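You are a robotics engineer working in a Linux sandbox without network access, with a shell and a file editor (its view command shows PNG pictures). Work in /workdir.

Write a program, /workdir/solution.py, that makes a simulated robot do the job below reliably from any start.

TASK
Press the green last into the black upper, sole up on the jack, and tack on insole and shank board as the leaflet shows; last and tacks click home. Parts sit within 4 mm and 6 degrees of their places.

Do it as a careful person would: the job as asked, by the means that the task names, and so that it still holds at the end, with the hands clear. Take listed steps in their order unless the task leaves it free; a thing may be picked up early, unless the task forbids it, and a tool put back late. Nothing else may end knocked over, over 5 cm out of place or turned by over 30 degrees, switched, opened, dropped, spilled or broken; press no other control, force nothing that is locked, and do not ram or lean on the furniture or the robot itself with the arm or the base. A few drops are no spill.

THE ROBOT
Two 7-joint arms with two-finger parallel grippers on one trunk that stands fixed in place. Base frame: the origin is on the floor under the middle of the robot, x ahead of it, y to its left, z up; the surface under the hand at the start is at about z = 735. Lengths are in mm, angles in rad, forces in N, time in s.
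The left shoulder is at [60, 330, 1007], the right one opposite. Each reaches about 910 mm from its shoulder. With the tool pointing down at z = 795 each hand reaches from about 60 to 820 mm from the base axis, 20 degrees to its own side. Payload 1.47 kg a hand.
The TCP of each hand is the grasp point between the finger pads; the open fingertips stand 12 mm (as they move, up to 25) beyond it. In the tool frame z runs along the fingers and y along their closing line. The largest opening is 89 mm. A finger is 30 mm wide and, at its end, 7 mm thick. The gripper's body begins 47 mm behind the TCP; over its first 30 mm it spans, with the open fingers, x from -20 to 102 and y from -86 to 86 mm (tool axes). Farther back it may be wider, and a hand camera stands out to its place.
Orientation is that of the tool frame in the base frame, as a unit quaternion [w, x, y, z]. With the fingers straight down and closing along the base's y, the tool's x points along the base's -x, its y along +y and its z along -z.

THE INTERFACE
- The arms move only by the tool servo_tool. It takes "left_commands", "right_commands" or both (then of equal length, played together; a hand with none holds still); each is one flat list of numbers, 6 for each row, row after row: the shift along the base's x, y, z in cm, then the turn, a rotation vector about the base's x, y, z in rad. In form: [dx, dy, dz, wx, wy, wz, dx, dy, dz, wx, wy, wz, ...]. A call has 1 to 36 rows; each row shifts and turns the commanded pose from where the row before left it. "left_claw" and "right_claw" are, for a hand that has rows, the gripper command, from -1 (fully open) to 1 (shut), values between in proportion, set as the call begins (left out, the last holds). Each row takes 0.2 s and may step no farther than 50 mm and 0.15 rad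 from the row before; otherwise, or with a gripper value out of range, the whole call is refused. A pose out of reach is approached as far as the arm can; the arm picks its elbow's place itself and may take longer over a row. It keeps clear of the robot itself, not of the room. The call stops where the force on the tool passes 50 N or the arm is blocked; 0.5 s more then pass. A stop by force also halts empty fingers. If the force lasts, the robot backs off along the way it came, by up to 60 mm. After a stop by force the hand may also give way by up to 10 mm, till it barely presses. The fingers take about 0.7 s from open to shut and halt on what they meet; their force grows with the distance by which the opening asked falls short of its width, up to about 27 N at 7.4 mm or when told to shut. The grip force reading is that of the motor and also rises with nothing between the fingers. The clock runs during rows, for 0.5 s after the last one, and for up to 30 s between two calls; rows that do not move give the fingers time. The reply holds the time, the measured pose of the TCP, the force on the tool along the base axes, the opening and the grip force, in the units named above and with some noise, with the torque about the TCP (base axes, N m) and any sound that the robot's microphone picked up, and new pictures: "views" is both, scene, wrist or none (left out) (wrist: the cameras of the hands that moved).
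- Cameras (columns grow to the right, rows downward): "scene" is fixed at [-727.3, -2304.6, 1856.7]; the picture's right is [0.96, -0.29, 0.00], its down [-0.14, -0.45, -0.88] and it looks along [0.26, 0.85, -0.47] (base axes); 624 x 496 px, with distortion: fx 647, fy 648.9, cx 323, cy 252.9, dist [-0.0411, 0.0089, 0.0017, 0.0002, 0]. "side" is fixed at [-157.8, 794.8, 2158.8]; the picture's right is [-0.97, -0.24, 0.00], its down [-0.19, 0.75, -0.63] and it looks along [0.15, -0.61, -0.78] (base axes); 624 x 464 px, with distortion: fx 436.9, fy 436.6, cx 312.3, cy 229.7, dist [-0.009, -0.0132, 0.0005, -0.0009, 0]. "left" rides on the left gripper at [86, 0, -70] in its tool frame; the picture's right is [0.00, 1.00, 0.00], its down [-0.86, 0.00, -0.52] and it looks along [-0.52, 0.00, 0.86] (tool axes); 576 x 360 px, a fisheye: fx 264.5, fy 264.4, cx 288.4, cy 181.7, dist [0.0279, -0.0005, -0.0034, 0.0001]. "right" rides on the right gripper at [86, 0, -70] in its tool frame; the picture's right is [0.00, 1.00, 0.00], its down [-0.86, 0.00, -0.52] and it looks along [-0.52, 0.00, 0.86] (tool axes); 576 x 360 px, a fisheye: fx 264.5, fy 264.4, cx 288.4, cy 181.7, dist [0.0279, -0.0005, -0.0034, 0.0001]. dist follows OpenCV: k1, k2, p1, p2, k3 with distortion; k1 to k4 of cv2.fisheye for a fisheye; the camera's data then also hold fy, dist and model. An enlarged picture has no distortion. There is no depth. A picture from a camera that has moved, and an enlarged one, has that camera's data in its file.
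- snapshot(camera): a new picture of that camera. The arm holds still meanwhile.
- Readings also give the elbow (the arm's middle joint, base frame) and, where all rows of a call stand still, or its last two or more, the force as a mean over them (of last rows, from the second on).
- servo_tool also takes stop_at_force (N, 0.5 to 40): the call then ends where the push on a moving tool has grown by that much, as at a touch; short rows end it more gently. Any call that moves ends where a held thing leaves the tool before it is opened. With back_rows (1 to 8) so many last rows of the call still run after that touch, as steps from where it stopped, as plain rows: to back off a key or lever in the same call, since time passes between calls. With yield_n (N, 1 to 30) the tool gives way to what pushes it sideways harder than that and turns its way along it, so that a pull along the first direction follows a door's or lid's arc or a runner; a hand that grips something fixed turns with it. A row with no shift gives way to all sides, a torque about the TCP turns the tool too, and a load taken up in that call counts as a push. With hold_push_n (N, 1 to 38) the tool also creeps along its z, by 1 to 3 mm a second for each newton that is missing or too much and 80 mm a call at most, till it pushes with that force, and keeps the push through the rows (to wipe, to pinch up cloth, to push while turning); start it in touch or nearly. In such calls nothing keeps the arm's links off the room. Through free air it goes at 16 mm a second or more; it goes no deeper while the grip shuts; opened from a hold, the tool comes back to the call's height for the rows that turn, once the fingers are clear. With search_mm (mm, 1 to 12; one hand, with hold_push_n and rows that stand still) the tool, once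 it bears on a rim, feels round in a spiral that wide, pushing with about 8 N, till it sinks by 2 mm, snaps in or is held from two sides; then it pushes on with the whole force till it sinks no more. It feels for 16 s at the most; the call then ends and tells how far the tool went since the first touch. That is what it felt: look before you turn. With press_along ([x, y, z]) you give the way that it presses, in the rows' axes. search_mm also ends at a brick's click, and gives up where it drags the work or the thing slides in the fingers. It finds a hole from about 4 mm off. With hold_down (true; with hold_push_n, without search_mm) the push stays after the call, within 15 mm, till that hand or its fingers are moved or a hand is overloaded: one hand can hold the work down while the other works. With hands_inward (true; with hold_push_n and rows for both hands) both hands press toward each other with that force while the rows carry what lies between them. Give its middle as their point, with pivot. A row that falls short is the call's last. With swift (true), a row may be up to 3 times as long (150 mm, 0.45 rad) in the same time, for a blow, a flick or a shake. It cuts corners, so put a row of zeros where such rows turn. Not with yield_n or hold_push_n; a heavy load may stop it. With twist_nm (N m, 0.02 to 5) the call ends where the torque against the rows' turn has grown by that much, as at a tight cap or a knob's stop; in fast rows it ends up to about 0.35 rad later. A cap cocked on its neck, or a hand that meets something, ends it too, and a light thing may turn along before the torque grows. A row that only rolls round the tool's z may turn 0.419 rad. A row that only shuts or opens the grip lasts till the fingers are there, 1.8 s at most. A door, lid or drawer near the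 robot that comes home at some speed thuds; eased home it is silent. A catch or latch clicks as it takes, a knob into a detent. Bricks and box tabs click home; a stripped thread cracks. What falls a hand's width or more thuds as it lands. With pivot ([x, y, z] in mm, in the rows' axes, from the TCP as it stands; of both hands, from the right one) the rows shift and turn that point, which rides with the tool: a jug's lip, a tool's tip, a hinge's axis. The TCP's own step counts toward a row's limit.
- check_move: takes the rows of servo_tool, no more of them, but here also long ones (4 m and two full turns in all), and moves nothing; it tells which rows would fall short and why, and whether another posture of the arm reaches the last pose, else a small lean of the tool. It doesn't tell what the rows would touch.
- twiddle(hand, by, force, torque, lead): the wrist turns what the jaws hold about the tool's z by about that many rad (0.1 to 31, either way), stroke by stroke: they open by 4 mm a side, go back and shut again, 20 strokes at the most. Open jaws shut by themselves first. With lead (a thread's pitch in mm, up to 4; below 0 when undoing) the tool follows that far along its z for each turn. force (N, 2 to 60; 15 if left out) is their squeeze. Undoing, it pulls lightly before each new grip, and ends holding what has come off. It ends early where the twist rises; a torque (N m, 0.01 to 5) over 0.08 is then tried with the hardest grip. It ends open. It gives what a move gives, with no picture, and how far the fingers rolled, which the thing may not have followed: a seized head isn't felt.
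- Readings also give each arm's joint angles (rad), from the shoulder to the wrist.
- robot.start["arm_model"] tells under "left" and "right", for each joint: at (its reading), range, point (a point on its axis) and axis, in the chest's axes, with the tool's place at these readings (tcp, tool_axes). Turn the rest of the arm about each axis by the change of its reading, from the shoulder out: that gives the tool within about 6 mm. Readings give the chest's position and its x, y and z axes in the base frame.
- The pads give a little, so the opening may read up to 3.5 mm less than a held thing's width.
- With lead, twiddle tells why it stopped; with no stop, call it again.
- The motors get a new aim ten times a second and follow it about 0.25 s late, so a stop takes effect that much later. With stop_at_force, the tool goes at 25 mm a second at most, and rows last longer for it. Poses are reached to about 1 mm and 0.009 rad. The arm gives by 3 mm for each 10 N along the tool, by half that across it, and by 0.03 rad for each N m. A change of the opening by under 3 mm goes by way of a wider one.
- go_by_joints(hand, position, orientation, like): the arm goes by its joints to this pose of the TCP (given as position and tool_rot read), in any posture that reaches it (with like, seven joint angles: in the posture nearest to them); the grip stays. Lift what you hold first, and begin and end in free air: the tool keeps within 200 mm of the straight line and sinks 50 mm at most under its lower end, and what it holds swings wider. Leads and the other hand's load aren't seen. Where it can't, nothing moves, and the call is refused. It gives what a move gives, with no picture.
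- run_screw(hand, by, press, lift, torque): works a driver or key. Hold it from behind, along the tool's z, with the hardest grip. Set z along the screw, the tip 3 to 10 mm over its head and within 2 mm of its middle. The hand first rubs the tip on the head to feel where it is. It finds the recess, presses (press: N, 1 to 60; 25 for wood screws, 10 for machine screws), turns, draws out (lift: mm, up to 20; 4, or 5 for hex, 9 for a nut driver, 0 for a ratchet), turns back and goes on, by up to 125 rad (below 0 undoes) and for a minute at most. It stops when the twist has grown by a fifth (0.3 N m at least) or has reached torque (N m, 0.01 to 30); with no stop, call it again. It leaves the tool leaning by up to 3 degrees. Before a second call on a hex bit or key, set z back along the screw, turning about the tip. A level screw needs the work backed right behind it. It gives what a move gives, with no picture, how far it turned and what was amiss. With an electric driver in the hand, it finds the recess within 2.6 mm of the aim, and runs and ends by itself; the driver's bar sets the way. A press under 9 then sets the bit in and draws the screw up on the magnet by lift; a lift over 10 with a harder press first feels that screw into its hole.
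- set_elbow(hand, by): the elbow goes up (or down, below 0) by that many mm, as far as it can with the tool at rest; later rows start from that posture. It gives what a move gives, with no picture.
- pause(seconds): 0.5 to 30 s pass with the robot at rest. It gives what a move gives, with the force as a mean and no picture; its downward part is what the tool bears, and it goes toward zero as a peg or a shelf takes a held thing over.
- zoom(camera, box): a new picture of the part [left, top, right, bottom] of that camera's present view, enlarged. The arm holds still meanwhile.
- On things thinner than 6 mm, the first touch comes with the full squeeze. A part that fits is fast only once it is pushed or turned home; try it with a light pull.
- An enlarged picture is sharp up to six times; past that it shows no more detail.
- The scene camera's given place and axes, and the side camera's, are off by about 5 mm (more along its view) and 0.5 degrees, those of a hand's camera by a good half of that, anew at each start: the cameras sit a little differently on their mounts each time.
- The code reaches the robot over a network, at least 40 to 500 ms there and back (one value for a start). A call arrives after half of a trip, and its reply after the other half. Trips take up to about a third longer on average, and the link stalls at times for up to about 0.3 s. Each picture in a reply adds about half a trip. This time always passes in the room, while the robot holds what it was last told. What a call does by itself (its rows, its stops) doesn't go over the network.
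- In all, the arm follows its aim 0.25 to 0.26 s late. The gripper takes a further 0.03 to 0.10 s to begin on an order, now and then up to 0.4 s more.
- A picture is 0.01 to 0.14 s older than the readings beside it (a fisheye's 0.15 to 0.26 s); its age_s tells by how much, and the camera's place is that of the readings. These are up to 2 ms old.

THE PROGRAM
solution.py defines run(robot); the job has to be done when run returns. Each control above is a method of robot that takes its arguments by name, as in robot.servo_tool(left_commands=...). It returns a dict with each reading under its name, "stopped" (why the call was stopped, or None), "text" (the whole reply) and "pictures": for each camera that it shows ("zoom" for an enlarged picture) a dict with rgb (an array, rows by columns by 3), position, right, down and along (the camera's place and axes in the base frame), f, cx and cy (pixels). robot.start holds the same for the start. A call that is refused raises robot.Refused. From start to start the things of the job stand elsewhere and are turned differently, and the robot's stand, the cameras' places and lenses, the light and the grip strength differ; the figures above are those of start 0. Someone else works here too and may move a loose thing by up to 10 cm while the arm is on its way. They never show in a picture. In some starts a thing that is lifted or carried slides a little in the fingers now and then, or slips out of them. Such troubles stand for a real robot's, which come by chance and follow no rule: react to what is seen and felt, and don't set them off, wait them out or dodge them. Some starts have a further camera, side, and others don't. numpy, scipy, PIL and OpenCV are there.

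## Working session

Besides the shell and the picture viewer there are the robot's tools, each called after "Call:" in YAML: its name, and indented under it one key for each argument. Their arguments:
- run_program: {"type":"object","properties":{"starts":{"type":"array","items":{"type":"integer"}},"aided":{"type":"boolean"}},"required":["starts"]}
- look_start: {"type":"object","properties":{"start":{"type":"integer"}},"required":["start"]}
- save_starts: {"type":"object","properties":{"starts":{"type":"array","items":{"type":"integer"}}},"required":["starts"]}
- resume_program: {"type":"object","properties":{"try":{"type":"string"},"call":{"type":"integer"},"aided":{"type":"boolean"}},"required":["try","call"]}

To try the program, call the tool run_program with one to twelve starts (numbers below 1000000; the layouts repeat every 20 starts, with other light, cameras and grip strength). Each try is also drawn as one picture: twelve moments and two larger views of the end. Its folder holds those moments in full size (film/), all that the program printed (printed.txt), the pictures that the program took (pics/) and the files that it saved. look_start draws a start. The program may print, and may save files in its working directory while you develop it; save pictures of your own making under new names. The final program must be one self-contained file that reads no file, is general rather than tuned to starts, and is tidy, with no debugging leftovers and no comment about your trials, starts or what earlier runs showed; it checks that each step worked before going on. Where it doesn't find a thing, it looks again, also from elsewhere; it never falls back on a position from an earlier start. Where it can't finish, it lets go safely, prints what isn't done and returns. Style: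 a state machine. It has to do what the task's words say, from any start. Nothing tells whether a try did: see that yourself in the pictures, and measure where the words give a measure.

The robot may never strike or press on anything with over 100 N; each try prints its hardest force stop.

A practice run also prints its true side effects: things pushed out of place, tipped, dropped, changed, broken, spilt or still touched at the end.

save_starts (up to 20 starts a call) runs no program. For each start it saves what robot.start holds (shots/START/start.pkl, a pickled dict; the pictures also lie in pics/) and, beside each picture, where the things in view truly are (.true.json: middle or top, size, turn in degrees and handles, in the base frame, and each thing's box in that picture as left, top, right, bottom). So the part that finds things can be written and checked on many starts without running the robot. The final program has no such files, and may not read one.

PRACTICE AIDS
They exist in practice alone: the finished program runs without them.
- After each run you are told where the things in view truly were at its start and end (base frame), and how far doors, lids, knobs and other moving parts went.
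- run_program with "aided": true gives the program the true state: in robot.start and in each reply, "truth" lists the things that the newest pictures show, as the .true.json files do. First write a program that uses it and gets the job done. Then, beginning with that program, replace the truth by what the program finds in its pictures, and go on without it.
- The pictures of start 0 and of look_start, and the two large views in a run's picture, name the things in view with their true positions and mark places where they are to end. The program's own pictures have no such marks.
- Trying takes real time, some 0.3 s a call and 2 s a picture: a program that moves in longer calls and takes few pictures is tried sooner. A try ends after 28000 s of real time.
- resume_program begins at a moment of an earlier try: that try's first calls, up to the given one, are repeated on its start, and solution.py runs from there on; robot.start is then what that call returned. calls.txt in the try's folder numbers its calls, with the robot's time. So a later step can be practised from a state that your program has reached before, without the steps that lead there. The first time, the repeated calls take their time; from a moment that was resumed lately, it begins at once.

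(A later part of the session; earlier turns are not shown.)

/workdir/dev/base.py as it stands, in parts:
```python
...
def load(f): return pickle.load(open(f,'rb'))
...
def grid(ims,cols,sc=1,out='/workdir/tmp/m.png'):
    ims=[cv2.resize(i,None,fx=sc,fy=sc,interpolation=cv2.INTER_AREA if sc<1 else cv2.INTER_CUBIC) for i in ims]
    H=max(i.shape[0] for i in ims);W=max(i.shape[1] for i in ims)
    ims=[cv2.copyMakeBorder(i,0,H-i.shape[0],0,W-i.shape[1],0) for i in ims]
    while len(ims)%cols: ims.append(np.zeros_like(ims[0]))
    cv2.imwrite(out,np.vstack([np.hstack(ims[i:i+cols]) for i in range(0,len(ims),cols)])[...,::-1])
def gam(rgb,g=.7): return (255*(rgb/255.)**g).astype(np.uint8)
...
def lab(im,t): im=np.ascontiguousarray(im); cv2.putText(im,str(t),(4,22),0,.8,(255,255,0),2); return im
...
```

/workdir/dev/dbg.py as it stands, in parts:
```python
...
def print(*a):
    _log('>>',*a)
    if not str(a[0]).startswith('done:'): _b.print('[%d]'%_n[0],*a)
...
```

Call:
run_program:
  starts: [204,212,213,214,215,216,217,218,219,224,225,229]
  aided: false

```text
start 204: the program ran to its end; ended at 723 s after 440 calls; force stops 0; side effects: none; picture: runs/038_start204/film.png
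truly, at the start (base frame, mm): moulded upper middle [376.0, 196.0, 773.0], turned 1.0 degrees; punched insole middle [412.0, -74.0, 750.0], turned 0.0 degrees; shank board middle [357.0, -164.0, 750.0], turned 0.0 degrees; tack-holed last middle [393.0, 319.0, 777.0], turned -6.0 degrees; insole tack middle [316.0, -264.0, 757.0], turned 90.0 degrees; insole tack middle [299.0, -220.0, 741.0], turned -85.0 degrees; insole tack middle [489.0, -234.0, 741.0], turned -122.0 degrees; cork filler middle [435.0, -338.0, 751.0], turned 0.0 degrees; tack block middle [356.0, -264.0, 746.0], turned -90.0 degrees; steel shank strip middle [310.0, -338.0, 750.0], turned 0.0 degrees; tan lift middle [424.0, -425.0, 752.0], turned 0.0 degrees; ribbed heel tip middle [348.0, -425.0, 753.0], turned -90.0 degrees; dark lift middle [502.0, -425.0, 752.0], turned 0.0 degrees; soling parts board middle [385.0, -440.0, 742.0], turned -90.0 degrees; chestnut lift middle [270.0, -425.0, 752.0], turned 0.0 degrees; insole rest middle [412.0, -109.0, 742.0], turned -90.0 degrees
truly, at the end (base frame, mm): moulded upper middle [410.0, 56.0, 820.0], turned 1.0 degrees; punched insole middle [411.0, 57.0, 861.0], turned 1.0 degrees; shank board middle [361.0, 57.0, 864.0], turned 0.0 degrees; tack-holed last middle [410.0, 56.0, 817.0], turned 0.0 degrees; insole tack middle [316.0, 56.0, 866.0], turned 71.0 degrees; insole tack middle [486.0, 57.0, 863.0], turned -81.0 degrees; insole tack middle [411.0, 56.0, 866.0], turned -171.0 degrees; ribbed heel tip middle [348.0, -425.0, 753.0], turned -90.0 degrees; steel shank strip middle [310.0, -338.0, 750.0], turned 0.0 degrees; tan lift middle [424.0, -425.0, 752.0], turned 0.0 degrees; cork filler middle [435.0, -338.0, 751.0], turned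 0.0 degrees; chestnut lift middle [270.0, -425.0, 752.0], turned 0.0 degrees; soling parts board middle [385.0, -440.0, 742.0], turned -90.0 degrees; tack block middle [356.0, -264.0, 746.0], turned -90.0 degrees; dark lift middle [502.0, -425.0, 752.0], turned 0.0 degrees; left-foot leather outsole middle [385.0, -530.0, 751.0], turned 0.0 degrees
done: clearing of the jack
done: upper
done: last
done: insole
done: shank board
done: waist tack
done: heel tack
DRIVE_TACK: the right arm was stopped on its way (stopped in row 10 (right hand): the held thing left the tool; the commanded pose is now the measured one)
done: toe tack
4 of 4 clicks heard, 3 tacks seen in their places

start 212: the program ran to its end; ended at 630 s after 398 calls; force stops 0; side effects: none; picture: runs/038_start212/film.png
truly, at the start (base frame, mm): moulded upper middle [421.0, 197.0, 773.0], turned 0.0 degrees; punched insole middle [421.0, -92.0, 750.0], turned 0.0 degrees; shank board middle [366.0, -182.0, 750.0], turned 0.0 degrees; tack-holed last middle [356.0, 317.0, 777.0], turned -4.0 degrees; insole tack middle [236.0, -183.0, 741.0], turned -135.0 degrees; insole tack middle [254.0, -250.0, 741.0], turned 10.0 degrees; insole tack middle [500.0, -252.0, 741.0], turned -166.0 degrees; tack block middle [380.0, -250.0, 746.0], turned -90.0 degrees; cork filler middle [435.0, -338.0, 751.0], turned 0.0 degrees; steel shank strip middle [310.0, -338.0, 750.0], turned 0.0 degrees; insole rest middle [421.0, -127.0, 742.0], turned -90.0 degrees; ribbed heel tip middle [348.0, -425.0, 753.0], turned -90.0 degrees; tan lift middle [424.0, -425.0, 752.0], turned 0.0 degrees; lasting leaflet middle [717.0, 86.0, 868.0], turned -89.0 degrees; chestnut lift middle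 [270.0, -425.0, 752.0], turned 0.0 degrees; soling parts board middle [385.0, -440.0, 742.0], turned -90.0 degrees
truly, at the end (base frame, mm): moulded upper middle [410.0, 55.0, 820.0], turned 0.0 degrees; punched insole middle [411.0, 55.0, 861.0], turned 0.0 degrees; shank board middle [361.0, 56.0, 864.0], turned 0.0 degrees; tack-holed last middle [410.0, 55.0, 817.0], turned 0.0 degrees; insole tack middle [486.0, 55.0, 863.0], turned 1.0 degrees; insole tack middle [316.0, 55.0, 866.0], turned 2.0 degrees; insole tack middle [411.0, 55.0, 866.0], turned 173.0 degrees; ribbed heel tip middle [348.0, -425.0, 753.0], turned -90.0 degrees; steel shank strip middle [310.0, -338.0, 750.0], turned 0.0 degrees; tan lift middle [424.0, -425.0, 752.0], turned 0.0 degrees; cork filler middle [435.0, -338.0, 751.0], turned 0.0 degrees; chestnut lift middle [270.0, -425.0, 752.0], turned 0.0 degrees; soling parts board middle [385.0, -440.0, 742.0], turned -90.0 degrees; tack block middle [380.0, -250.0, 746.0], turned -90.0 degrees; dark lift middle [502.0, -425.0, 752.0], turned 0.0 degrees; left-foot leather outsole middle [385.0, -530.0, 751.0], turned 0.0 degrees
done: clearing of the jack
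done: upper
done: last
done: insole
done: shank board
done: waist tack
done: heel tack
done: toe tack
4 of 4 clicks heard, 3 tacks seen in their places

start 213: the program ran to its end; ended at 836 s after 450 calls; force stops 0; side effects: none; picture: runs/038_start213/film.png
truly, at the start (base frame, mm): moulded upper middle [413.0, 282.0, 773.0], turned 1.0 degrees; punched insole middle [409.0, 21.0, 750.0], turned 4.0 degrees; shank board middle [361.0, -72.0, 750.0], turned 4.0 degrees; tack-holed last middle [358.0, 407.0, 777.0], turned -2.0 degrees; insole tack middle [229.0, -108.0, 741.0], turned 99.0 degrees; insole tack middle [379.0, -142.0, 757.0], turned 91.0 degrees; insole tack middle [598.0, -73.0, 741.0], turned -168.0 degrees; tack block middle [379.0, -142.0, 746.0], turned -89.0 degrees; steel shank strip middle [310.0, -238.0, 750.0], turned 0.0 degrees; cork filler middle [435.0, -238.0, 751.0], turned 0.0 degrees; ribbed heel tip middle [348.0, -325.0, 753.0], turned -90.0 degrees; insole rest middle [412.0, -13.0, 742.0], turned -86.0 degrees; tan lift middle [424.0, -325.0, 752.0], turned 0.0 degrees; lasting leaflet middle [679.0, 214.0, 868.0], turned -86.0 degrees; chestnut lift middle [270.0, -325.0, 752.0], turned 0.0 degrees; soling parts board middle [385.0, -340.0, 742.0], turned -90.0 degrees
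truly, at the end (base frame, mm): moulded upper middle [409.0, 156.0, 820.0], turned 1.0 degrees; punched insole middle [409.0, 156.0, 861.0], turned 0.0 degrees; shank board middle [360.0, 155.0, 864.0], turned 0.0 degrees; tack-holed last middle [409.0, 156.0, 817.0], turned 0.0 degrees; insole tack middle [485.0, 157.0, 863.0], turned 179.0 degrees; insole tack middle [315.0, 156.0, 866.0], turned 71.0 degrees; insole tack middle [410.0, 156.0, 866.0], turned 179.0 degrees; ribbed heel tip middle [348.0, -325.0, 753.0], turned -90.0 degrees; left-foot leather outsole middle [385.0, -430.0, 751.0], turned 0.0 degrees; tan lift middle [424.0, -325.0, 752.0], turned 0.0 degrees; chestnut lift middle [270.0, -325.0, 752.0], turned 0.0 degrees; soling parts board middle [385.0, -340.0, 742.0], turned -90.0 degrees; steel shank strip middle [310.0, -238.0, 750.0], turned 0.0 degrees; dark lift middle [502.0, -325.0, 752.0], turned 0.0 degrees; cork filler middle [435.0, -238.0, 751.0], turned 0.0 degrees; star nut middle [575.0, -445.0, 744.0], turned 90.0 degrees
done: clearing of the jack
PICK_SHOE: the upper has been moved
done: upper
done: last
done: insole
done: shank board
done: waist tack
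done: heel tack
done: toe tack
4 of 4 clicks heard, 3 tacks seen in their places

start 214: the program ran to its end; ended at 1427 s after 787 calls; force stops 0; side effects: none; picture: runs/038_start214/film.png
truly, at the start (base frame, mm): moulded upper middle [444.0, 141.0, 773.0], turned 2.0 degrees; punched insole middle [407.0, -115.0, 750.0], turned 0.0 degrees; shank board middle [352.0, -204.0, 750.0], turned 0.0 degrees; tack-holed last middle [486.0, 262.0, 777.0], turned 1.0 degrees; insole tack middle [352.0, -287.0, 741.0], turned 23.0 degrees; insole tack middle [441.0, -302.0, 757.0], turned 96.0 degrees; insole tack middle [602.0, -183.0, 741.0], turned -35.0 degrees; tack block middle [441.0, -302.0, 746.0], turned -84.0 degrees; insole rest middle [407.0, -150.0, 742.0], turned -90.0 degrees; lasting leaflet middle [749.0, 85.0, 868.0], turned -93.0 degrees; steel shank strip middle [360.0, -388.0, 750.0], turned 0.0 degrees; cork filler middle [485.0, -388.0, 751.0], turned 0.0 degrees; ribbed heel tip middle [398.0, -475.0, 753.0], turned -90.0 degrees; chestnut lift middle [320.0, -475.0, 752.0], turned 0.0 degrees; tan lift middle [474.0, -475.0, 752.0], turned 0.0 degrees; soling parts board middle [435.0, -490.0, 742.0], turned -90.0 degrees
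truly, at the end (base frame, mm): moulded upper middle [460.0, 6.0, 821.0], turned 0.0 degrees; punched insole middle [461.0, 6.0, 861.0], turned 0.0 degrees; shank board middle [411.0, 6.0, 864.0], turned 1.0 degrees; tack-holed last middle [460.0, 6.0, 817.0], turned 1.0 degrees; insole tack middle [366.0, 5.0, 866.0], turned -27.0 degrees; insole tack middle [461.0, 6.0, 866.0], turned 77.0 degrees; insole tack middle [536.0, 7.0, 863.0], turned -178.0 degrees; steel shank strip middle [360.0, -388.0, 750.0], turned 0.0 degrees; ribbed heel tip middle [398.0, -475.0, 753.0], turned -90.0 degrees; chestnut lift middle [320.0, -475.0, 752.0], turned 0.0 degrees; tack block middle [442.0, -308.0, 746.0], turned -84.0 degrees; cork filler middle [485.0, -388.0, 751.0], turned 0.0 degrees; tan lift middle [474.0, -475.0, 752.0], turned 0.0 degrees; soling parts board middle [435.0, -490.0, 742.0], turned -90.0 degrees; left-foot leather outsole middle [435.0, -580.0, 751.0], turned 0.0 degrees; dark lift middle [552.0, -475.0, 752.0], turned 0.0 degrees
done: clearing of the jack
PICK_SHOE: the upper has been moved
PICK_SHOE: the upper is not where it was seen
PICK_SHOE: the left arm did not get where it should (stopped in row 8 (left hand): the held thing left the tool; the commanded pose is now the measured one)
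PICK_SHOE: the upper is not where it was seen
PICK_SHOE: the left arm was stopped on its way (stopped (left hand): the arm was blocked; the commanded pose is now the measured one)
done: upper
done: last
done: insole
PICK_SHEET: the shank board is not where it was seen
done: shank board
done: waist tack
DRIVE_TACK: the right arm was stopped on its way (stopped in row 16 (right hand): the held thing left the tool; the commanded pose is now the measured one)
PICK_TACK: the right hand did not get hold of the heel tack
done: heel tack
done: toe tack
4 of 4 clicks heard, 3 tacks seen in their places

start 215: the program ran to its end; ended at 802 s after 481 calls; force stops 0; side effects: none; picture: runs/038_start215/film.png
truly, at the start (base frame, mm): moulded upper middle [523.0, 190.0, 773.0], turned 4.0 degrees; punched insole middle [450.0, -80.0, 750.0], turned 0.0 degrees; shank board middle [395.0, -170.0, 750.0], turned 0.0 degrees; tack-holed last middle [454.0, 316.0, 777.0], turned -2.0 degrees; insole tack middle [312.0, 15.0, 747.0], turned -101.0 degrees; insole tack middle [318.0, -227.0, 741.0], turned 94.0 degrees; insole tack middle [634.0, -212.0, 741.0], turned 85.0 degrees; tack block middle [430.0, -250.0, 746.0], turned -90.0 degrees; insole rest middle [450.0, -115.0, 742.0], turned -90.0 degrees; cork filler middle [485.0, -338.0, 751.0], turned 0.0 degrees; steel shank strip middle [360.0, -338.0, 750.0], turned 0.0 degrees; ribbed heel tip middle [398.0, -425.0, 753.0], turned -90.0 degrees; tan lift middle [474.0, -425.0, 752.0], turned 0.0 degrees; chestnut lift middle [320.0, -425.0, 752.0], turned 0.0 degrees; lasting leaflet middle [775.0, 69.0, 868.0], turned -89.0 degrees; dark lift middle [552.0, -425.0, 752.0], turned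 0.0 degrees
truly, at the end (base frame, mm): moulded upper middle [459.0, 55.0, 820.0], turned 0.0 degrees; punched insole middle [459.0, 55.0, 861.0], turned 0.0 degrees; shank board middle [409.0, 55.0, 864.0], turned 0.0 degrees; tack-holed last middle [459.0, 55.0, 817.0], turned 0.0 degrees; insole tack middle [460.0, 55.0, 866.0], turned 11.0 degrees; insole tack middle [535.0, 56.0, 863.0], turned 179.0 degrees; insole tack middle [365.0, 55.0, 866.0], turned 179.0 degrees; steel shank strip middle [360.0, -338.0, 750.0], turned 0.0 degrees; ribbed heel tip middle [398.0, -425.0, 753.0], turned -90.0 degrees; chestnut lift middle [320.0, -425.0, 752.0], turned 0.0 degrees; tan lift middle [474.0, -425.0, 752.0], turned 0.0 degrees; soling parts board middle [435.0, -440.0, 742.0], turned -90.0 degrees; cork filler middle [485.0, -338.0, 751.0], turned 0.0 degrees; tack block middle [430.0, -250.0, 746.0], turned -90.0 degrees; left-foot leather outsole middle [435.0, -530.0, 751.0], turned 0.0 degrees; dark lift middle [552.0, -425.0, 752.0], turned 0.0 degrees
done: clearing of the jack
done: upper
done: last
done: insole
done: shank board
done: waist tack
done: heel tack
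done: toe tack
4 of 4 clicks heard, 3 tacks seen in their places

start 216: the program ran to its end; ended at 911 s after 527 calls; force stops 0; side effects: none; picture: runs/038_start216/film.png
truly, at the start (base frame, mm): moulded upper middle [424.0, 250.0, 773.0], turned 1.0 degrees; punched insole middle [393.0, -25.0, 750.0], turned 0.0 degrees; shank board middle [339.0, -115.0, 750.0], turned 0.0 degrees; tack-holed last middle [386.0, 362.0, 777.0], turned 1.0 degrees; insole tack middle [337.0, -187.0, 741.0], turned 91.0 degrees; insole tack middle [385.0, -213.0, 757.0], turned 91.0 degrees; insole tack middle [514.0, -200.0, 741.0], turned -70.0 degrees; tack block middle [385.0, -213.0, 746.0], turned -89.0 degrees; cork filler middle [435.0, -288.0, 751.0], turned 0.0 degrees; steel shank strip middle [310.0, -288.0, 750.0], turned 0.0 degrees; insole rest middle [393.0, -60.0, 742.0], turned -90.0 degrees; tan lift middle [424.0, -375.0, 752.0], turned 0.0 degrees; ribbed heel tip middle [348.0, -375.0, 753.0], turned -90.0 degrees; dark lift middle [502.0, -375.0, 752.0], turned 0.0 degrees; soling parts board middle [385.0, -390.0, 742.0], turned -90.0 degrees; chestnut lift middle [270.0, -375.0, 752.0], turned 0.0 degrees
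truly, at the end (base frame, mm): moulded upper middle [409.0, 106.0, 820.0], turned 1.0 degrees; punched insole middle [411.0, 106.0, 861.0], turned 0.0 degrees; shank board middle [362.0, 106.0, 864.0], turned 0.0 degrees; tack-holed last middle [409.0, 106.0, 817.0], turned 1.0 degrees; insole tack middle [485.0, 107.0, 863.0], turned 28.0 degrees; insole tack middle [410.0, 106.0, 866.0], turned 70.0 degrees; insole tack middle [315.0, 105.0, 866.0], turned 1.0 degrees; ribbed heel tip middle [348.0, -375.0, 753.0], turned -90.0 degrees; tan lift middle [424.0, -375.0, 752.0], turned 0.0 degrees; chestnut lift middle [270.0, -375.0, 752.0], turned 0.0 degrees; soling parts board middle [385.0, -390.0, 742.0], turned -90.0 degrees; left-foot leather outsole middle [385.0, -480.0, 751.0], turned 0.0 degrees; steel shank strip middle [310.0, -288.0, 750.0], turned 0.0 degrees; cork filler middle [435.0, -288.0, 751.0], turned 0.0 degrees; dark lift middle [502.0, -375.0, 752.0], turned 0.0 degrees; tack block middle [385.0, -213.0, 746.0], turned -89.0 degrees
done: clearing of the jack
done: upper
done: last
PICK_SHEET: the right arm did not get where it should (stopped in row 1 (right hand): the held thing left the tool; the commanded pose is now the measured one)
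done: insole
done: shank board
done: waist tack
DRIVE_TACK: the right arm was stopped on its way (stopped in row 36 (right hand): the held thing left the tool; the commanded pose is now the measured one)
done: heel tack
done: toe tack
4 of 4 clicks heard, 3 tacks seen in their places

start 217: the program ran to its end; ended at 1033 s after 624 calls; force stops 0; side effects: none; picture: runs/038_start217/film.png
truly, at the start (base frame, mm): moulded upper middle [347.0, 342.0, 773.0], turned 0.0 degrees; punched insole middle [421.0, 61.0, 750.0], turned 0.0 degrees; shank board middle [367.0, -29.0, 750.0], turned 0.0 degrees; tack-holed last middle [380.0, 472.0, 777.0], turned 0.0 degrees; insole tack middle [241.0, -77.0, 741.0], turned 65.0 degrees; insole tack middle [375.0, -93.0, 757.0], turned 90.0 degrees; insole tack middle [481.0, -103.0, 741.0], turned -162.0 degrees; cork filler middle [435.0, -188.0, 751.0], turned 0.0 degrees; tack block middle [375.0, -93.0, 746.0], turned -90.0 degrees; tan lift middle [424.0, -275.0, 752.0], turned 0.0 degrees; steel shank strip middle [310.0, -188.0, 750.0], turned 0.0 degrees; dark lift middle [502.0, -275.0, 752.0], turned 0.0 degrees; ribbed heel tip middle [348.0, -275.0, 753.0], turned -90.0 degrees; insole rest middle [421.0, 26.0, 742.0], turned -90.0 degrees; soling parts board middle [385.0, -290.0, 742.0], turned -90.0 degrees; chestnut lift middle [270.0, -275.0, 752.0], turned 0.0 degrees
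truly, at the end (base frame, mm): moulded upper middle [409.0, 206.0, 820.0], turned 0.0 degrees; punched insole middle [409.0, 206.0, 861.0], turned 1.0 degrees; shank board middle [360.0, 205.0, 864.0], turned 1.0 degrees; tack-holed last middle [409.0, 206.0, 817.0], turned 1.0 degrees; insole tack middle [485.0, 207.0, 863.0], turned 169.0 degrees; insole tack middle [315.0, 205.0, 866.0], turned 70.0 degrees; insole tack middle [410.0, 206.0, 866.0], turned -80.0 degrees; left-foot leather outsole middle [385.0, -380.0, 751.0], turned 0.0 degrees; ribbed heel tip middle [348.0, -275.0, 753.0], turned -90.0 degrees; tan lift middle [424.0, -275.0, 752.0], turned 0.0 degrees; soling parts board middle [385.0, -290.0, 742.0], turned -90.0 degrees; chestnut lift middle [270.0, -275.0, 752.0], turned 0.0 degrees; dark lift middle [502.0, -275.0, 752.0], turned 0.0 degrees; steel shank strip middle [310.0, -188.0, 750.0], turned 0.0 degrees; cork filler middle [435.0, -188.0, 751.0], turned 0.0 degrees; star nut middle [575.0, -395.0, 744.0], turned 90.0 degrees
done: clearing of the jack
PICK_SHOE: the left arm did not get where it should (stopped in row 8 (left hand): the held thing left the tool; the commanded pose is now the measured one)
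TURN_SHOE: the right arm was stopped on its way (stopped (left hand): the held thing left the tool; the commanded pose is now the measured one)
SEAT_SHOE: the right arm was stopped on its way (stopped in row 11 (right hand): the held thing left the tool; the commanded pose is now the measured one)
done: upper
done: last
done: insole
done: shank board
PICK_TACK: the right arm did not get where it should (stopped in row 2 (right hand): the held thing left the tool; the commanded pose is now the measured one)
done: waist tack
done: heel tack
done: toe tack
4 of 4 clicks heard, 3 tacks seen in their places

start 218: the program ran to its end; ended at 747 s after 504 calls; force stops 0; side effects: none; picture: runs/038_start218/film.png
truly, at the start (base frame, mm): moulded upper middle [554.0, 188.0, 773.0], turned -1.0 degrees; punched insole middle [558.0, -63.0, 750.0], turned 0.0 degrees; shank board middle [503.0, -153.0, 750.0], turned 0.0 degrees; tack-holed last middle [573.0, 313.0, 777.0], turned 1.0 degrees; insole tack middle [415.0, -255.0, 741.0], turned 150.0 degrees; insole tack middle [591.0, -283.0, 741.0], turned 136.0 degrees; insole tack middle [648.0, -216.0, 741.0], turned 128.0 degrees; tack block middle [531.0, -253.0, 746.0], turned -90.0 degrees; steel shank strip middle [460.0, -338.0, 750.0], turned 0.0 degrees; insole rest middle [558.0, -98.0, 742.0], turned -90.0 degrees; cork filler middle [585.0, -338.0, 751.0], turned 0.0 degrees; chestnut lift middle [420.0, -425.0, 752.0], turned 0.0 degrees; ribbed heel tip middle [498.0, -425.0, 753.0], turned -90.0 degrees; tan lift middle [574.0, -425.0, 752.0], turned 0.0 degrees; soling parts board middle [535.0, -440.0, 742.0], turned -90.0 degrees; dark lift middle [652.0, -425.0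, 752.0], turned 0.0 degrees
truly, at the end (base frame, mm): moulded upper middle [559.0, 54.0, 820.0], turned -1.0 degrees; punched insole middle [560.0, 55.0, 861.0], turned -1.0 degrees; shank board middle [510.0, 55.0, 864.0], turned -1.0 degrees; tack-holed last middle [559.0, 54.0, 817.0], turned -1.0 degrees; insole tack middle [560.0, 54.0, 866.0], turned 179.0 degrees; insole tack middle [635.0, 53.0, 863.0], turned -152.0 degrees; insole tack middle [465.0, 56.0, 866.0], turned -176.0 degrees; chestnut lift middle [420.0, -425.0, 752.0], turned 0.0 degrees; steel shank strip middle [460.0, -338.0, 750.0], turned 0.0 degrees; ribbed heel tip middle [498.0, -425.0, 753.0], turned -90.0 degrees; soling parts board middle [535.0, -440.0, 742.0], turned -90.0 degrees; tan lift middle [574.0, -425.0, 752.0], turned 0.0 degrees; tack block middle [531.0, -251.0, 746.0], turned -87.0 degrees; cork filler middle [585.0, -338.0, 751.0], turned 0.0 degrees; left-foot leather outsole middle [535.0, -529.0, 751.0], turned 0.0 degrees; dark lift middle [652.0, -425.0, 752.0], turned 0.0 degrees
done: clearing of the jack
done: upper
done: last
PICK_SHEET: the right arm did not get where it should (stopped in row 7 (right hand): the held thing left the tool; the commanded pose is now the measured one)
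done: insole
done: shank board
done: waist tack
done: heel tack
done: toe tack
4 of 4 clicks heard, 3 tacks seen in their places

start 219: the program ran to its end; ended at 1138 s after 653 calls; force stops 0; side effects: none; picture: runs/038_start219/film.png
truly, at the start (base frame, mm): moulded upper middle [404.0, 240.0, 773.0], turned 3.0 degrees; punched insole middle [400.0, -30.0, 750.0], turned 0.0 degrees; shank board middle [345.0, -120.0, 750.0], turned 0.0 degrees; tack-holed last middle [364.0, 371.0, 777.0], turned -4.0 degrees; insole tack middle [284.0, 57.0, 753.0], turned 158.0 degrees; insole tack middle [341.0, -229.0, 741.0], turned 4.0 degrees; insole tack middle [597.0, -130.0, 741.0], turned -102.0 degrees; insole rest middle [400.0, -65.0, 742.0], turned -90.0 degrees; tack block middle [343.0, -193.0, 746.0], turned -89.0 degrees; cork filler middle [435.0, -288.0, 751.0], turned 0.0 degrees; steel shank strip middle [310.0, -288.0, 750.0], turned 0.0 degrees; lasting leaflet middle [690.0, 148.0, 868.0], turned -79.0 degrees; ribbed heel tip middle [348.0, -375.0, 753.0], turned -90.0 degrees; tan lift middle [424.0, -375.0, 752.0], turned 0.0 degrees; chestnut lift middle [270.0, -375.0, 752.0], turned 0.0 degrees
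truly, at the end (base frame, mm): moulded upper middle [409.0, 105.0, 820.0], turned 0.0 degrees; punched insole middle [410.0, 105.0, 861.0], turned 0.0 degrees; shank board middle [360.0, 105.0, 864.0], turned 1.0 degrees; tack-holed last middle [409.0, 105.0, 817.0], turned 0.0 degrees; insole tack middle [315.0, 104.0, 866.0], turned -116.0 degrees; insole tack middle [410.0, 105.0, 866.0], turned -171.0 degrees; insole tack middle [485.0, 106.0, 863.0], turned -171.0 degrees; ribbed heel tip middle [348.0, -375.0, 753.0], turned -90.0 degrees; tan lift middle [424.0, -375.0, 752.0], turned 0.0 degrees; chestnut lift middle [270.0, -375.0, 752.0], turned 0.0 degrees; soling parts board middle [385.0, -390.0, 742.0], turned -90.0 degrees; left-foot leather outsole middle [385.0, -480.0, 751.0], turned 0.0 degrees; steel shank strip middle [310.0, -288.0, 750.0], turned 0.0 degrees; cork filler middle [435.0, -288.0, 751.0], turned 0.0 degrees; dark lift middle [502.0, -375.0, 752.0], turned 0.0 degrees; tack block middle [343.0, -193.0, 746.0], turned -89.0 degrees
done: clearing of the jack
PICK_SHOE: the upper has been moved
SEAT_SHOE: the right arm was stopped on its way (stopped in row 8 (right hand): the held thing left the tool; the commanded pose is now the measured one)
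done: upper
done: last
PICK_SHEET: the right arm did not get where it should (stopped in row 7 (right hand): the held thing left the tool; the commanded pose is now the measured one)
done: insole
done: shank board
DRIVE_TACK: the right arm was stopped on its way (stopped in row 1 (right hand): the held thing left the tool; the commanded pose is now the measured one)
done: waist tack
done: heel tack
done: toe tack
4 of 4 clicks heard, 3 tacks seen in their places

start 224: the program ran to its end; ended at 685 s after 404 calls; force stops 0; side effects: none; picture: runs/038_start224/film.png
truly, at the start (base frame, mm): moulded upper middle [376.0, 196.0, 773.0], turned 1.0 degrees; punched insole middle [412.0, -74.0, 750.0], turned 0.0 degrees; shank board middle [357.0, -164.0, 750.0], turned 0.0 degrees; tack-holed last middle [393.0, 319.0, 777.0], turned -6.0 degrees; insole tack middle [316.0, -264.0, 757.0], turned 90.0 degrees; insole tack middle [299.0, -220.0, 741.0], turned -85.0 degrees; insole tack middle [489.0, -234.0, 741.0], turned -122.0 degrees; tack block middle [356.0, -264.0, 746.0], turned -90.0 degrees; cork filler middle [435.0, -338.0, 751.0], turned 0.0 degrees; steel shank strip middle [310.0, -338.0, 750.0], turned 0.0 degrees; ribbed heel tip middle [348.0, -425.0, 753.0], turned -90.0 degrees; tan lift middle [424.0, -425.0, 752.0], turned 0.0 degrees; lasting leaflet middle [675.0, 36.0, 868.0], turned -86.0 degrees; insole rest middle [412.0, -109.0, 742.0], turned -90.0 degrees; chestnut lift middle [270.0, -425.0, 752.0], turned 0.0 degrees; soling parts board middle [385.0, -440.0, 742.0], turned -90.0 degrees
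truly, at the end (base frame, mm): moulded upper middle [408.0, 56.0, 820.0], turned 0.0 degrees; punched insole middle [409.0, 56.0, 861.0], turned 0.0 degrees; shank board middle [360.0, 56.0, 864.0], turned 0.0 degrees; tack-holed last middle [408.0, 56.0, 817.0], turned 0.0 degrees; insole tack middle [315.0, 55.0, 866.0], turned 69.0 degrees; insole tack middle [485.0, 56.0, 863.0], turned 179.0 degrees; insole tack middle [410.0, 56.0, 866.0], turned -179.0 degrees; ribbed heel tip middle [348.0, -425.0, 753.0], turned -90.0 degrees; steel shank strip middle [310.0, -338.0, 750.0], turned 0.0 degrees; tan lift middle [424.0, -425.0, 752.0], turned 0.0 degrees; cork filler middle [435.0, -338.0, 751.0], turned 0.0 degrees; chestnut lift middle [270.0, -425.0, 752.0], turned 0.0 degrees; soling parts board middle [385.0, -440.0, 742.0], turned -90.0 degrees; tack block middle [356.0, -263.0, 746.0], turned -91.0 degrees; dark lift middle [502.0, -425.0, 752.0], turned 0.0 degrees; left-foot leather outsole middle [385.0, -530.0, 751.0], turned 0.0 degrees
done: clearing of the jack
done: upper
done: last
done: insole
done: shank board
done: waist tack
done: heel tack
done: toe tack
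4 of 4 clicks heard, 3 tacks seen in their places

start 225: the program ran to its end; ended at 734 s after 444 calls; force stops 0; side effects: none; picture: runs/038_start225/film.png
truly, at the start (base frame, mm): moulded upper middle [498.0, 289.0, 773.0], turned 4.0 degrees; punched insole middle [500.0, 20.0, 750.0], turned 0.0 degrees; shank board middle [445.0, -70.0, 750.0], turned 0.0 degrees; tack-holed last middle [451.0, 416.0, 777.0], turned -2.0 degrees; insole tack middle [331.0, 73.0, 741.0], turned -45.0 degrees; insole tack middle [460.0, -149.0, 757.0], turned 92.0 degrees; insole tack middle [557.0, 91.0, 745.0], turned -40.0 degrees; tack block middle [460.0, -149.0, 746.0], turned -88.0 degrees; insole rest middle [500.0, -15.0, 742.0], turned -90.0 degrees; steel shank strip middle [410.0, -238.0, 750.0], turned 0.0 degrees; cork filler middle [535.0, -238.0, 751.0], turned 0.0 degrees; chestnut lift middle [370.0, -325.0, 752.0], turned 0.0 degrees; lasting leaflet middle [797.0, 163.0, 868.0], turned -96.0 degrees; ribbed heel tip middle [448.0, -325.0, 753.0], turned -90.0 degrees
truly, at the end (base frame, mm): moulded upper middle [510.0, 156.0, 820.0], turned 1.0 degrees; punched insole middle [512.0, 156.0, 861.0], turned 1.0 degrees; shank board middle [462.0, 156.0, 864.0], turned 1.0 degrees; tack-holed last middle [510.0, 156.0, 817.0], turned 1.0 degrees; insole tack middle [586.0, 157.0, 863.0], turned 5.0 degrees; insole tack middle [416.0, 155.0, 866.0], turned 73.0 degrees; insole tack middle [511.0, 156.0, 866.0], turned -158.0 degrees; chestnut lift middle [370.0, -325.0, 752.0], turned 0.0 degrees; ribbed heel tip middle [448.0, -325.0, 753.0], turned -90.0 degrees; left-foot leather outsole middle [485.0, -430.0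, 751.0], turned 0.0 degrees; steel shank strip middle [410.0, -238.0, 750.0], turned 0.0 degrees; soling parts board middle [485.0, -340.0, 742.0], turned -90.0 degrees; tan lift middle [524.0, -325.0, 752.0], turned 0.0 degrees; cork filler middle [535.0, -238.0, 751.0], turned 0.0 degrees; dark lift middle [602.0, -325.0, 752.0], turned 0.0 degrees; tack block middle [460.0, -149.0, 746.0], turned -88.0 degrees
done: clearing of the jack
done: upper
done: last
done: insole
done: shank board
done: waist tack
done: heel tack
done: toe tack
4 of 4 clicks heard, 3 tacks seen in their places

start 229: the program ran to its end; ended at 685 s after 434 calls; force stops 0; side effects: none; picture: runs/038_start229/film.png
truly, at the start (base frame, mm): moulded upper middle [419.0, 286.0, 773.0], turned 5.0 degrees; punched insole middle [444.0, 28.0, 750.0], turned 1.0 degrees; shank board middle [390.0, -63.0, 750.0], turned 1.0 degrees; tack-holed last middle [439.0, 411.0, 777.0], turned -2.0 degrees; insole tack middle [341.0, -136.0, 741.0], turned 151.0 degrees; insole tack middle [412.0, -158.0, 757.0], turned 86.0 degrees; insole tack middle [612.0, -142.0, 741.0], turned -141.0 degrees; insole rest middle [445.0, -7.0, 742.0], turned -89.0 degrees; tack block middle [412.0, -158.0, 746.0], turned -94.0 degrees; steel shank strip middle [360.0, -238.0, 750.0], turned 0.0 degrees; cork filler middle [485.0, -238.0, 751.0], turned 0.0 degrees; ribbed heel tip middle [398.0, -325.0, 753.0], turned -90.0 degrees; lasting leaflet middle [764.0, 233.0, 868.0], turned -85.0 degrees; chestnut lift middle [320.0, -325.0, 752.0], turned 0.0 degrees; tan lift middle [474.0, -325.0, 752.0], turned 0.0 degrees; soling parts board middle [435.0, -340.0, 742.0],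 turned -90.0 degrees
truly, at the end (base frame, mm): moulded upper middle [460.0, 156.0, 820.0], turned 1.0 degrees; punched insole middle [460.0, 156.0, 861.0], turned 1.0 degrees; shank board middle [411.0, 155.0, 864.0], turned 1.0 degrees; tack-holed last middle [460.0, 156.0, 817.0], turned 1.0 degrees; insole tack middle [536.0, 157.0, 863.0], turned 172.0 degrees; insole tack middle [366.0, 155.0, 866.0], turned 67.0 degrees; insole tack middle [461.0, 156.0, 866.0], turned -179.0 degrees; ribbed heel tip middle [398.0, -325.0, 753.0], turned -90.0 degrees; chestnut lift middle [320.0, -325.0, 752.0], turned 0.0 degrees; left-foot leather outsole middle [435.0, -430.0, 751.0], turned 0.0 degrees; soling parts board middle [435.0, -340.0, 742.0], turned -90.0 degrees; tan lift middle [474.0, -325.0, 752.0], turned 0.0 degrees; steel shank strip middle [360.0, -238.0, 750.0], turned 0.0 degrees; cork filler middle [485.0, -238.0, 751.0], turned 0.0 degrees; dark lift middle [552.0, -325.0, 752.0], turned 0.0 degrees; tack block middle [412.0, -158.0, 746.0], turned -94.0 degrees
done: clearing of the jack
done: upper
done: last
done: insole
done: shank board
done: waist tack
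done: heel tack
done: toe tack
4 of 4 clicks heard, 3 tacks seen in their places
```

```bash
cd /workdir; ls runs/038_start214 runs/038_start214/film; ls runs/038_start214/pics | head -8; ls runs/038_start214/pics | wc -l; head -5 runs/038_start214/calls.txt; cat runs/038_start214/pics/$(ls runs/038_start214/pics | grep json | sed -n 20p) | head -c 900
```

```text
runs/038_start214:
calls.txt
film
film.png
pics
printed.txt
solution.py

runs/038_start214/film:
00_0s.png
01_48s.png
02_104s.png
03_154s.png
04_224s.png
05_327s.png
06_507s.png
07_703s.png
08_869s.png
09_1020s.png
10_1258s.png
11_1427s.png
000_left.json
000_left.png
000_right.json
000_right.png
000_scene.json
000_scene.png
000_side.json
000_side.png
398
1 3.9 s go_by_joints
2 7.5 s go_by_joints
3 9.3 s go_by_joints
4 10.5 s pause
5 10.7 s zoom
{"position": [400.1, -55.7, 974.1], "right": [0.5007, -0.7973, 0.3368], "down": [-0.8656, -0.4593, 0.1995], "along": [-0.0044, -0.3915, -0.9202], "f": 461.6, "cx": 288.8, "cy": 289.6, "age_s": 0.154}
```

View /workdir/runs/038_start214/film.png

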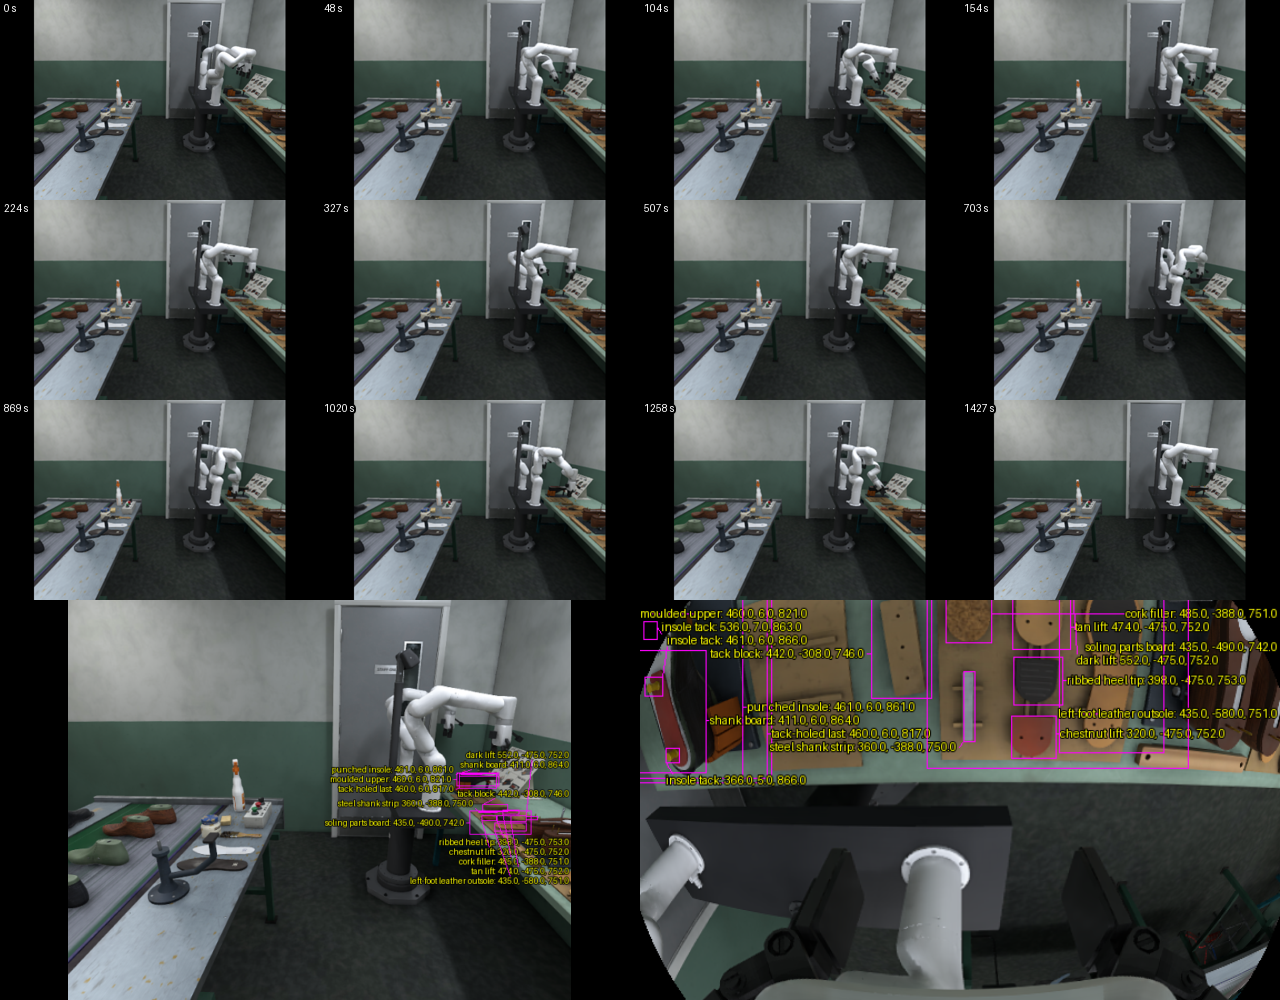

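```bash
cd /workdir; cat > dev/pv.py <<'E'
# pv.py RUN_startN a b cols scale : the program's own pictures (final builds)
exec(open('/workdir/dev/base.py').read())
d='/workdir/runs/'+sys.argv[1]; a,b,cols=map(int,sys.argv[2:5])
calls=[l.split() for l in open(d+'/calls.txt')]; Zc=[c for c in calls if c[3]=='zoom']
F=sorted(glob.glob(d+'/pics/*zoom*.png')); ims=[]
for c,f in zip(Zc,F):
    if a<=int(c[0])<=b:
        j=json.load(open(f[:-3]+'json')); im=cv2.resize(cv2.imread(f)[...,::-1],None,fx=float(sys.argv[5]),fy=float(sys.argv[5]),interpolation=cv2.INTER_AREA)
        ims.append(lab(gam(im),c[0])); print(c[0],c[1],np.round(j['position']),np.round(j['along'],1),end=' | ')
grid(ims,cols)
E
python dev/pv.py 038_start214 72 290 9 0.27
```

```text
73 134.5 [ 435.  142. 1087.] [-0.  0. -1.] | 76 138.7 [ 435.  342. 1014.] [-0.  -0.6 -0.8] | 79 143.6 [ 235.  142. 1014.] [ 0.6  0.  -0.8] | 82 155.0 [493. 140. 938.] [-0.5 -0.  -0.9] | 85 159.7 [ 459.  253. 1002.] [-0.  -0.8 -0.6] | 88 164.9 [ 459.    7. 1130.] [-0.  0. -1.] | 92 173.1 [ 380.  450. 1136.] [-0. -0. -1.] | 95 178.2 [ 441.  330. 1099.] [ 0.4 -0.  -0.9] | 98 182.4 [ 410.  220. 1136.] [-0.  0. -1.] | 102 187.3 [ 380. -230. 1134.] [-0.  0. -1.] | 105 191.5 [ 440.  -70. 1097.] [ 0.4 -0.  -0.9] | 108 195.4 [ 410.   20. 1134.] [ 0. -0. -1.] | 112 205.3 [ 382.  170. 1087.] [-0. -0. -1.] | 115 208.5 [ 382.  369. 1014.] [-0.  -0.6 -0.8] | 118 213.6 [ 183.  169. 1014.] [ 0.6  0.  -0.8] | 122 227.1 [ 539.  426. 1086.] [ 0.  0. -1.] | 125 230.6 [ 541.  626. 1014.] [-0.  -0.6 -0.8] | 128 235.1 [ 340.  427. 1013.] [ 0.6  0.  -0.8] | 132 249.2 [ 459.    6. 1128.] [-0.  0. -1.] | 135 255.1 [ 459. -194. 1056.] [-0.   0.6 -0.8] | 139 264.0 [ 258.    5. 1055.] [ 0.6  0.  -0.8] | 143 278.0 [ 458.  253. 1002.] [-0.  -0.8 -0.6] | 146 283.1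 [ 460.    6. 1130.] [-0.  0. -1.] | 150 291.5 [ 500.  340. 1136.] [-0. -0. -1.] | 153 296.7 [ 561.  220. 1099.] [ 0.4  0.  -0.9] | 156 301.0 [ 530.  110. 1137.] [-0.  0. -1.] | 160 306.5 [ 500. -340. 1134.] [-0. -0. -1.] | 163 311.7 [ 560. -180. 1097.] [ 0.4 -0.  -0.9] | 166 315.8 [ 529.  -90. 1134.] [ 0. -0. -1.] | 170 325.5 [ 384.  155. 1087.] [-0. -0. -1.] | 173 328.6 [ 383.  354. 1014.] [-0.  -0.6 -0.8] | 176 335.4 [ 184.  155. 1014.] [ 0.6 -0.  -0.8] | 179 347.0 [423. 152. 938.] [-0.5 -0.  -0.9] | 182 352.4 [423. 153. 869.] [-0.5 -0.  -0.9] | 189 364.0 [ 459.  253. 1002.] [-0.  -0.8 -0.6] | 192 369.1 [ 459.    6. 1130.] [-0.  0. -1.] | 196 377.4 [ 450.  400. 1136.] [-0.  0. -1.] | 199 382.8 [ 511.  280. 1099.] [ 0.4  0.  -0.9] | 202 387.1 [ 480.  170. 1136.] [-0.  0. -1.] | 206 392.3 [ 450. -280. 1134.] [-0.  0. -1.] | 209 396.9 [ 510. -120. 1096.] [ 0.4 -0.  -0.9] | 212 400.9 [ 480.  -30. 1134.] [ 0.  0. -1.] | 216 410.5 [ 386.  158. 1086.] [-0.  0. -1.] | 219 413.6 [ 386.  357. 1014.] [-0.  -0.6 -0.8] | 222 420.5 [ 186.  157. 1014.] [ 0.6 -0.  -0.8] | 226 433.1 [ 514.  368. 1086.] [-0.  0. -1.] | 229 436.8 [ 514.  567. 1014.] [-0.  -0.6 -0.8] | 232 443.9 [ 315.  367. 1014.] [ 0.6  0.  -0.8] | 235 453.6 [ 436.  101. 1086.] [ 0.  0. -1.] | 238 457.9 [ 435.  302. 1014.] [ 0.  -0.6 -0.8] | 242 465.6 [ 236.  102. 1014.] [ 0.6  0.  -0.8] | 247 481.9 [ 458.    6. 1128.] [ 0.  0. -1.] | 250 487.9 [ 459. -194. 1055.] [-0.   0.6 -0.8] | 254 496.9 [ 258.    6. 1055.] [ 0.6  0.  -0.8] | 258 512.0 [ 458.  253. 1002.] [ 0.  -0.8 -0.6] | 261 517.1 [ 459.    7. 1130.] [-0. -0. -1.] | 265 525.9 [ 380.  450. 1136.] [-0.  0. -1.] | 268 531.1 [ 441.  330. 1099.] [ 0.4  0.  -0.9] | 271 535.4 [ 410.  221. 1136.] [ 0. -0. -1.] | 275 540.2 [ 380. -230. 1134.] [-0. -0. -1.] | 278 544.5 [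 441.  -70. 1097.] [ 0.4 -0.  -0.9] | 281 548.4 [ 410.   20. 1134.] [ 0. -0. -1.] | 285 558.8 [ 373.  172. 1086.] [-0. -0. -1.] | 288 561.9 [ 372.  371. 1014.] [ 0.  -0.6 -0.8] | 
```

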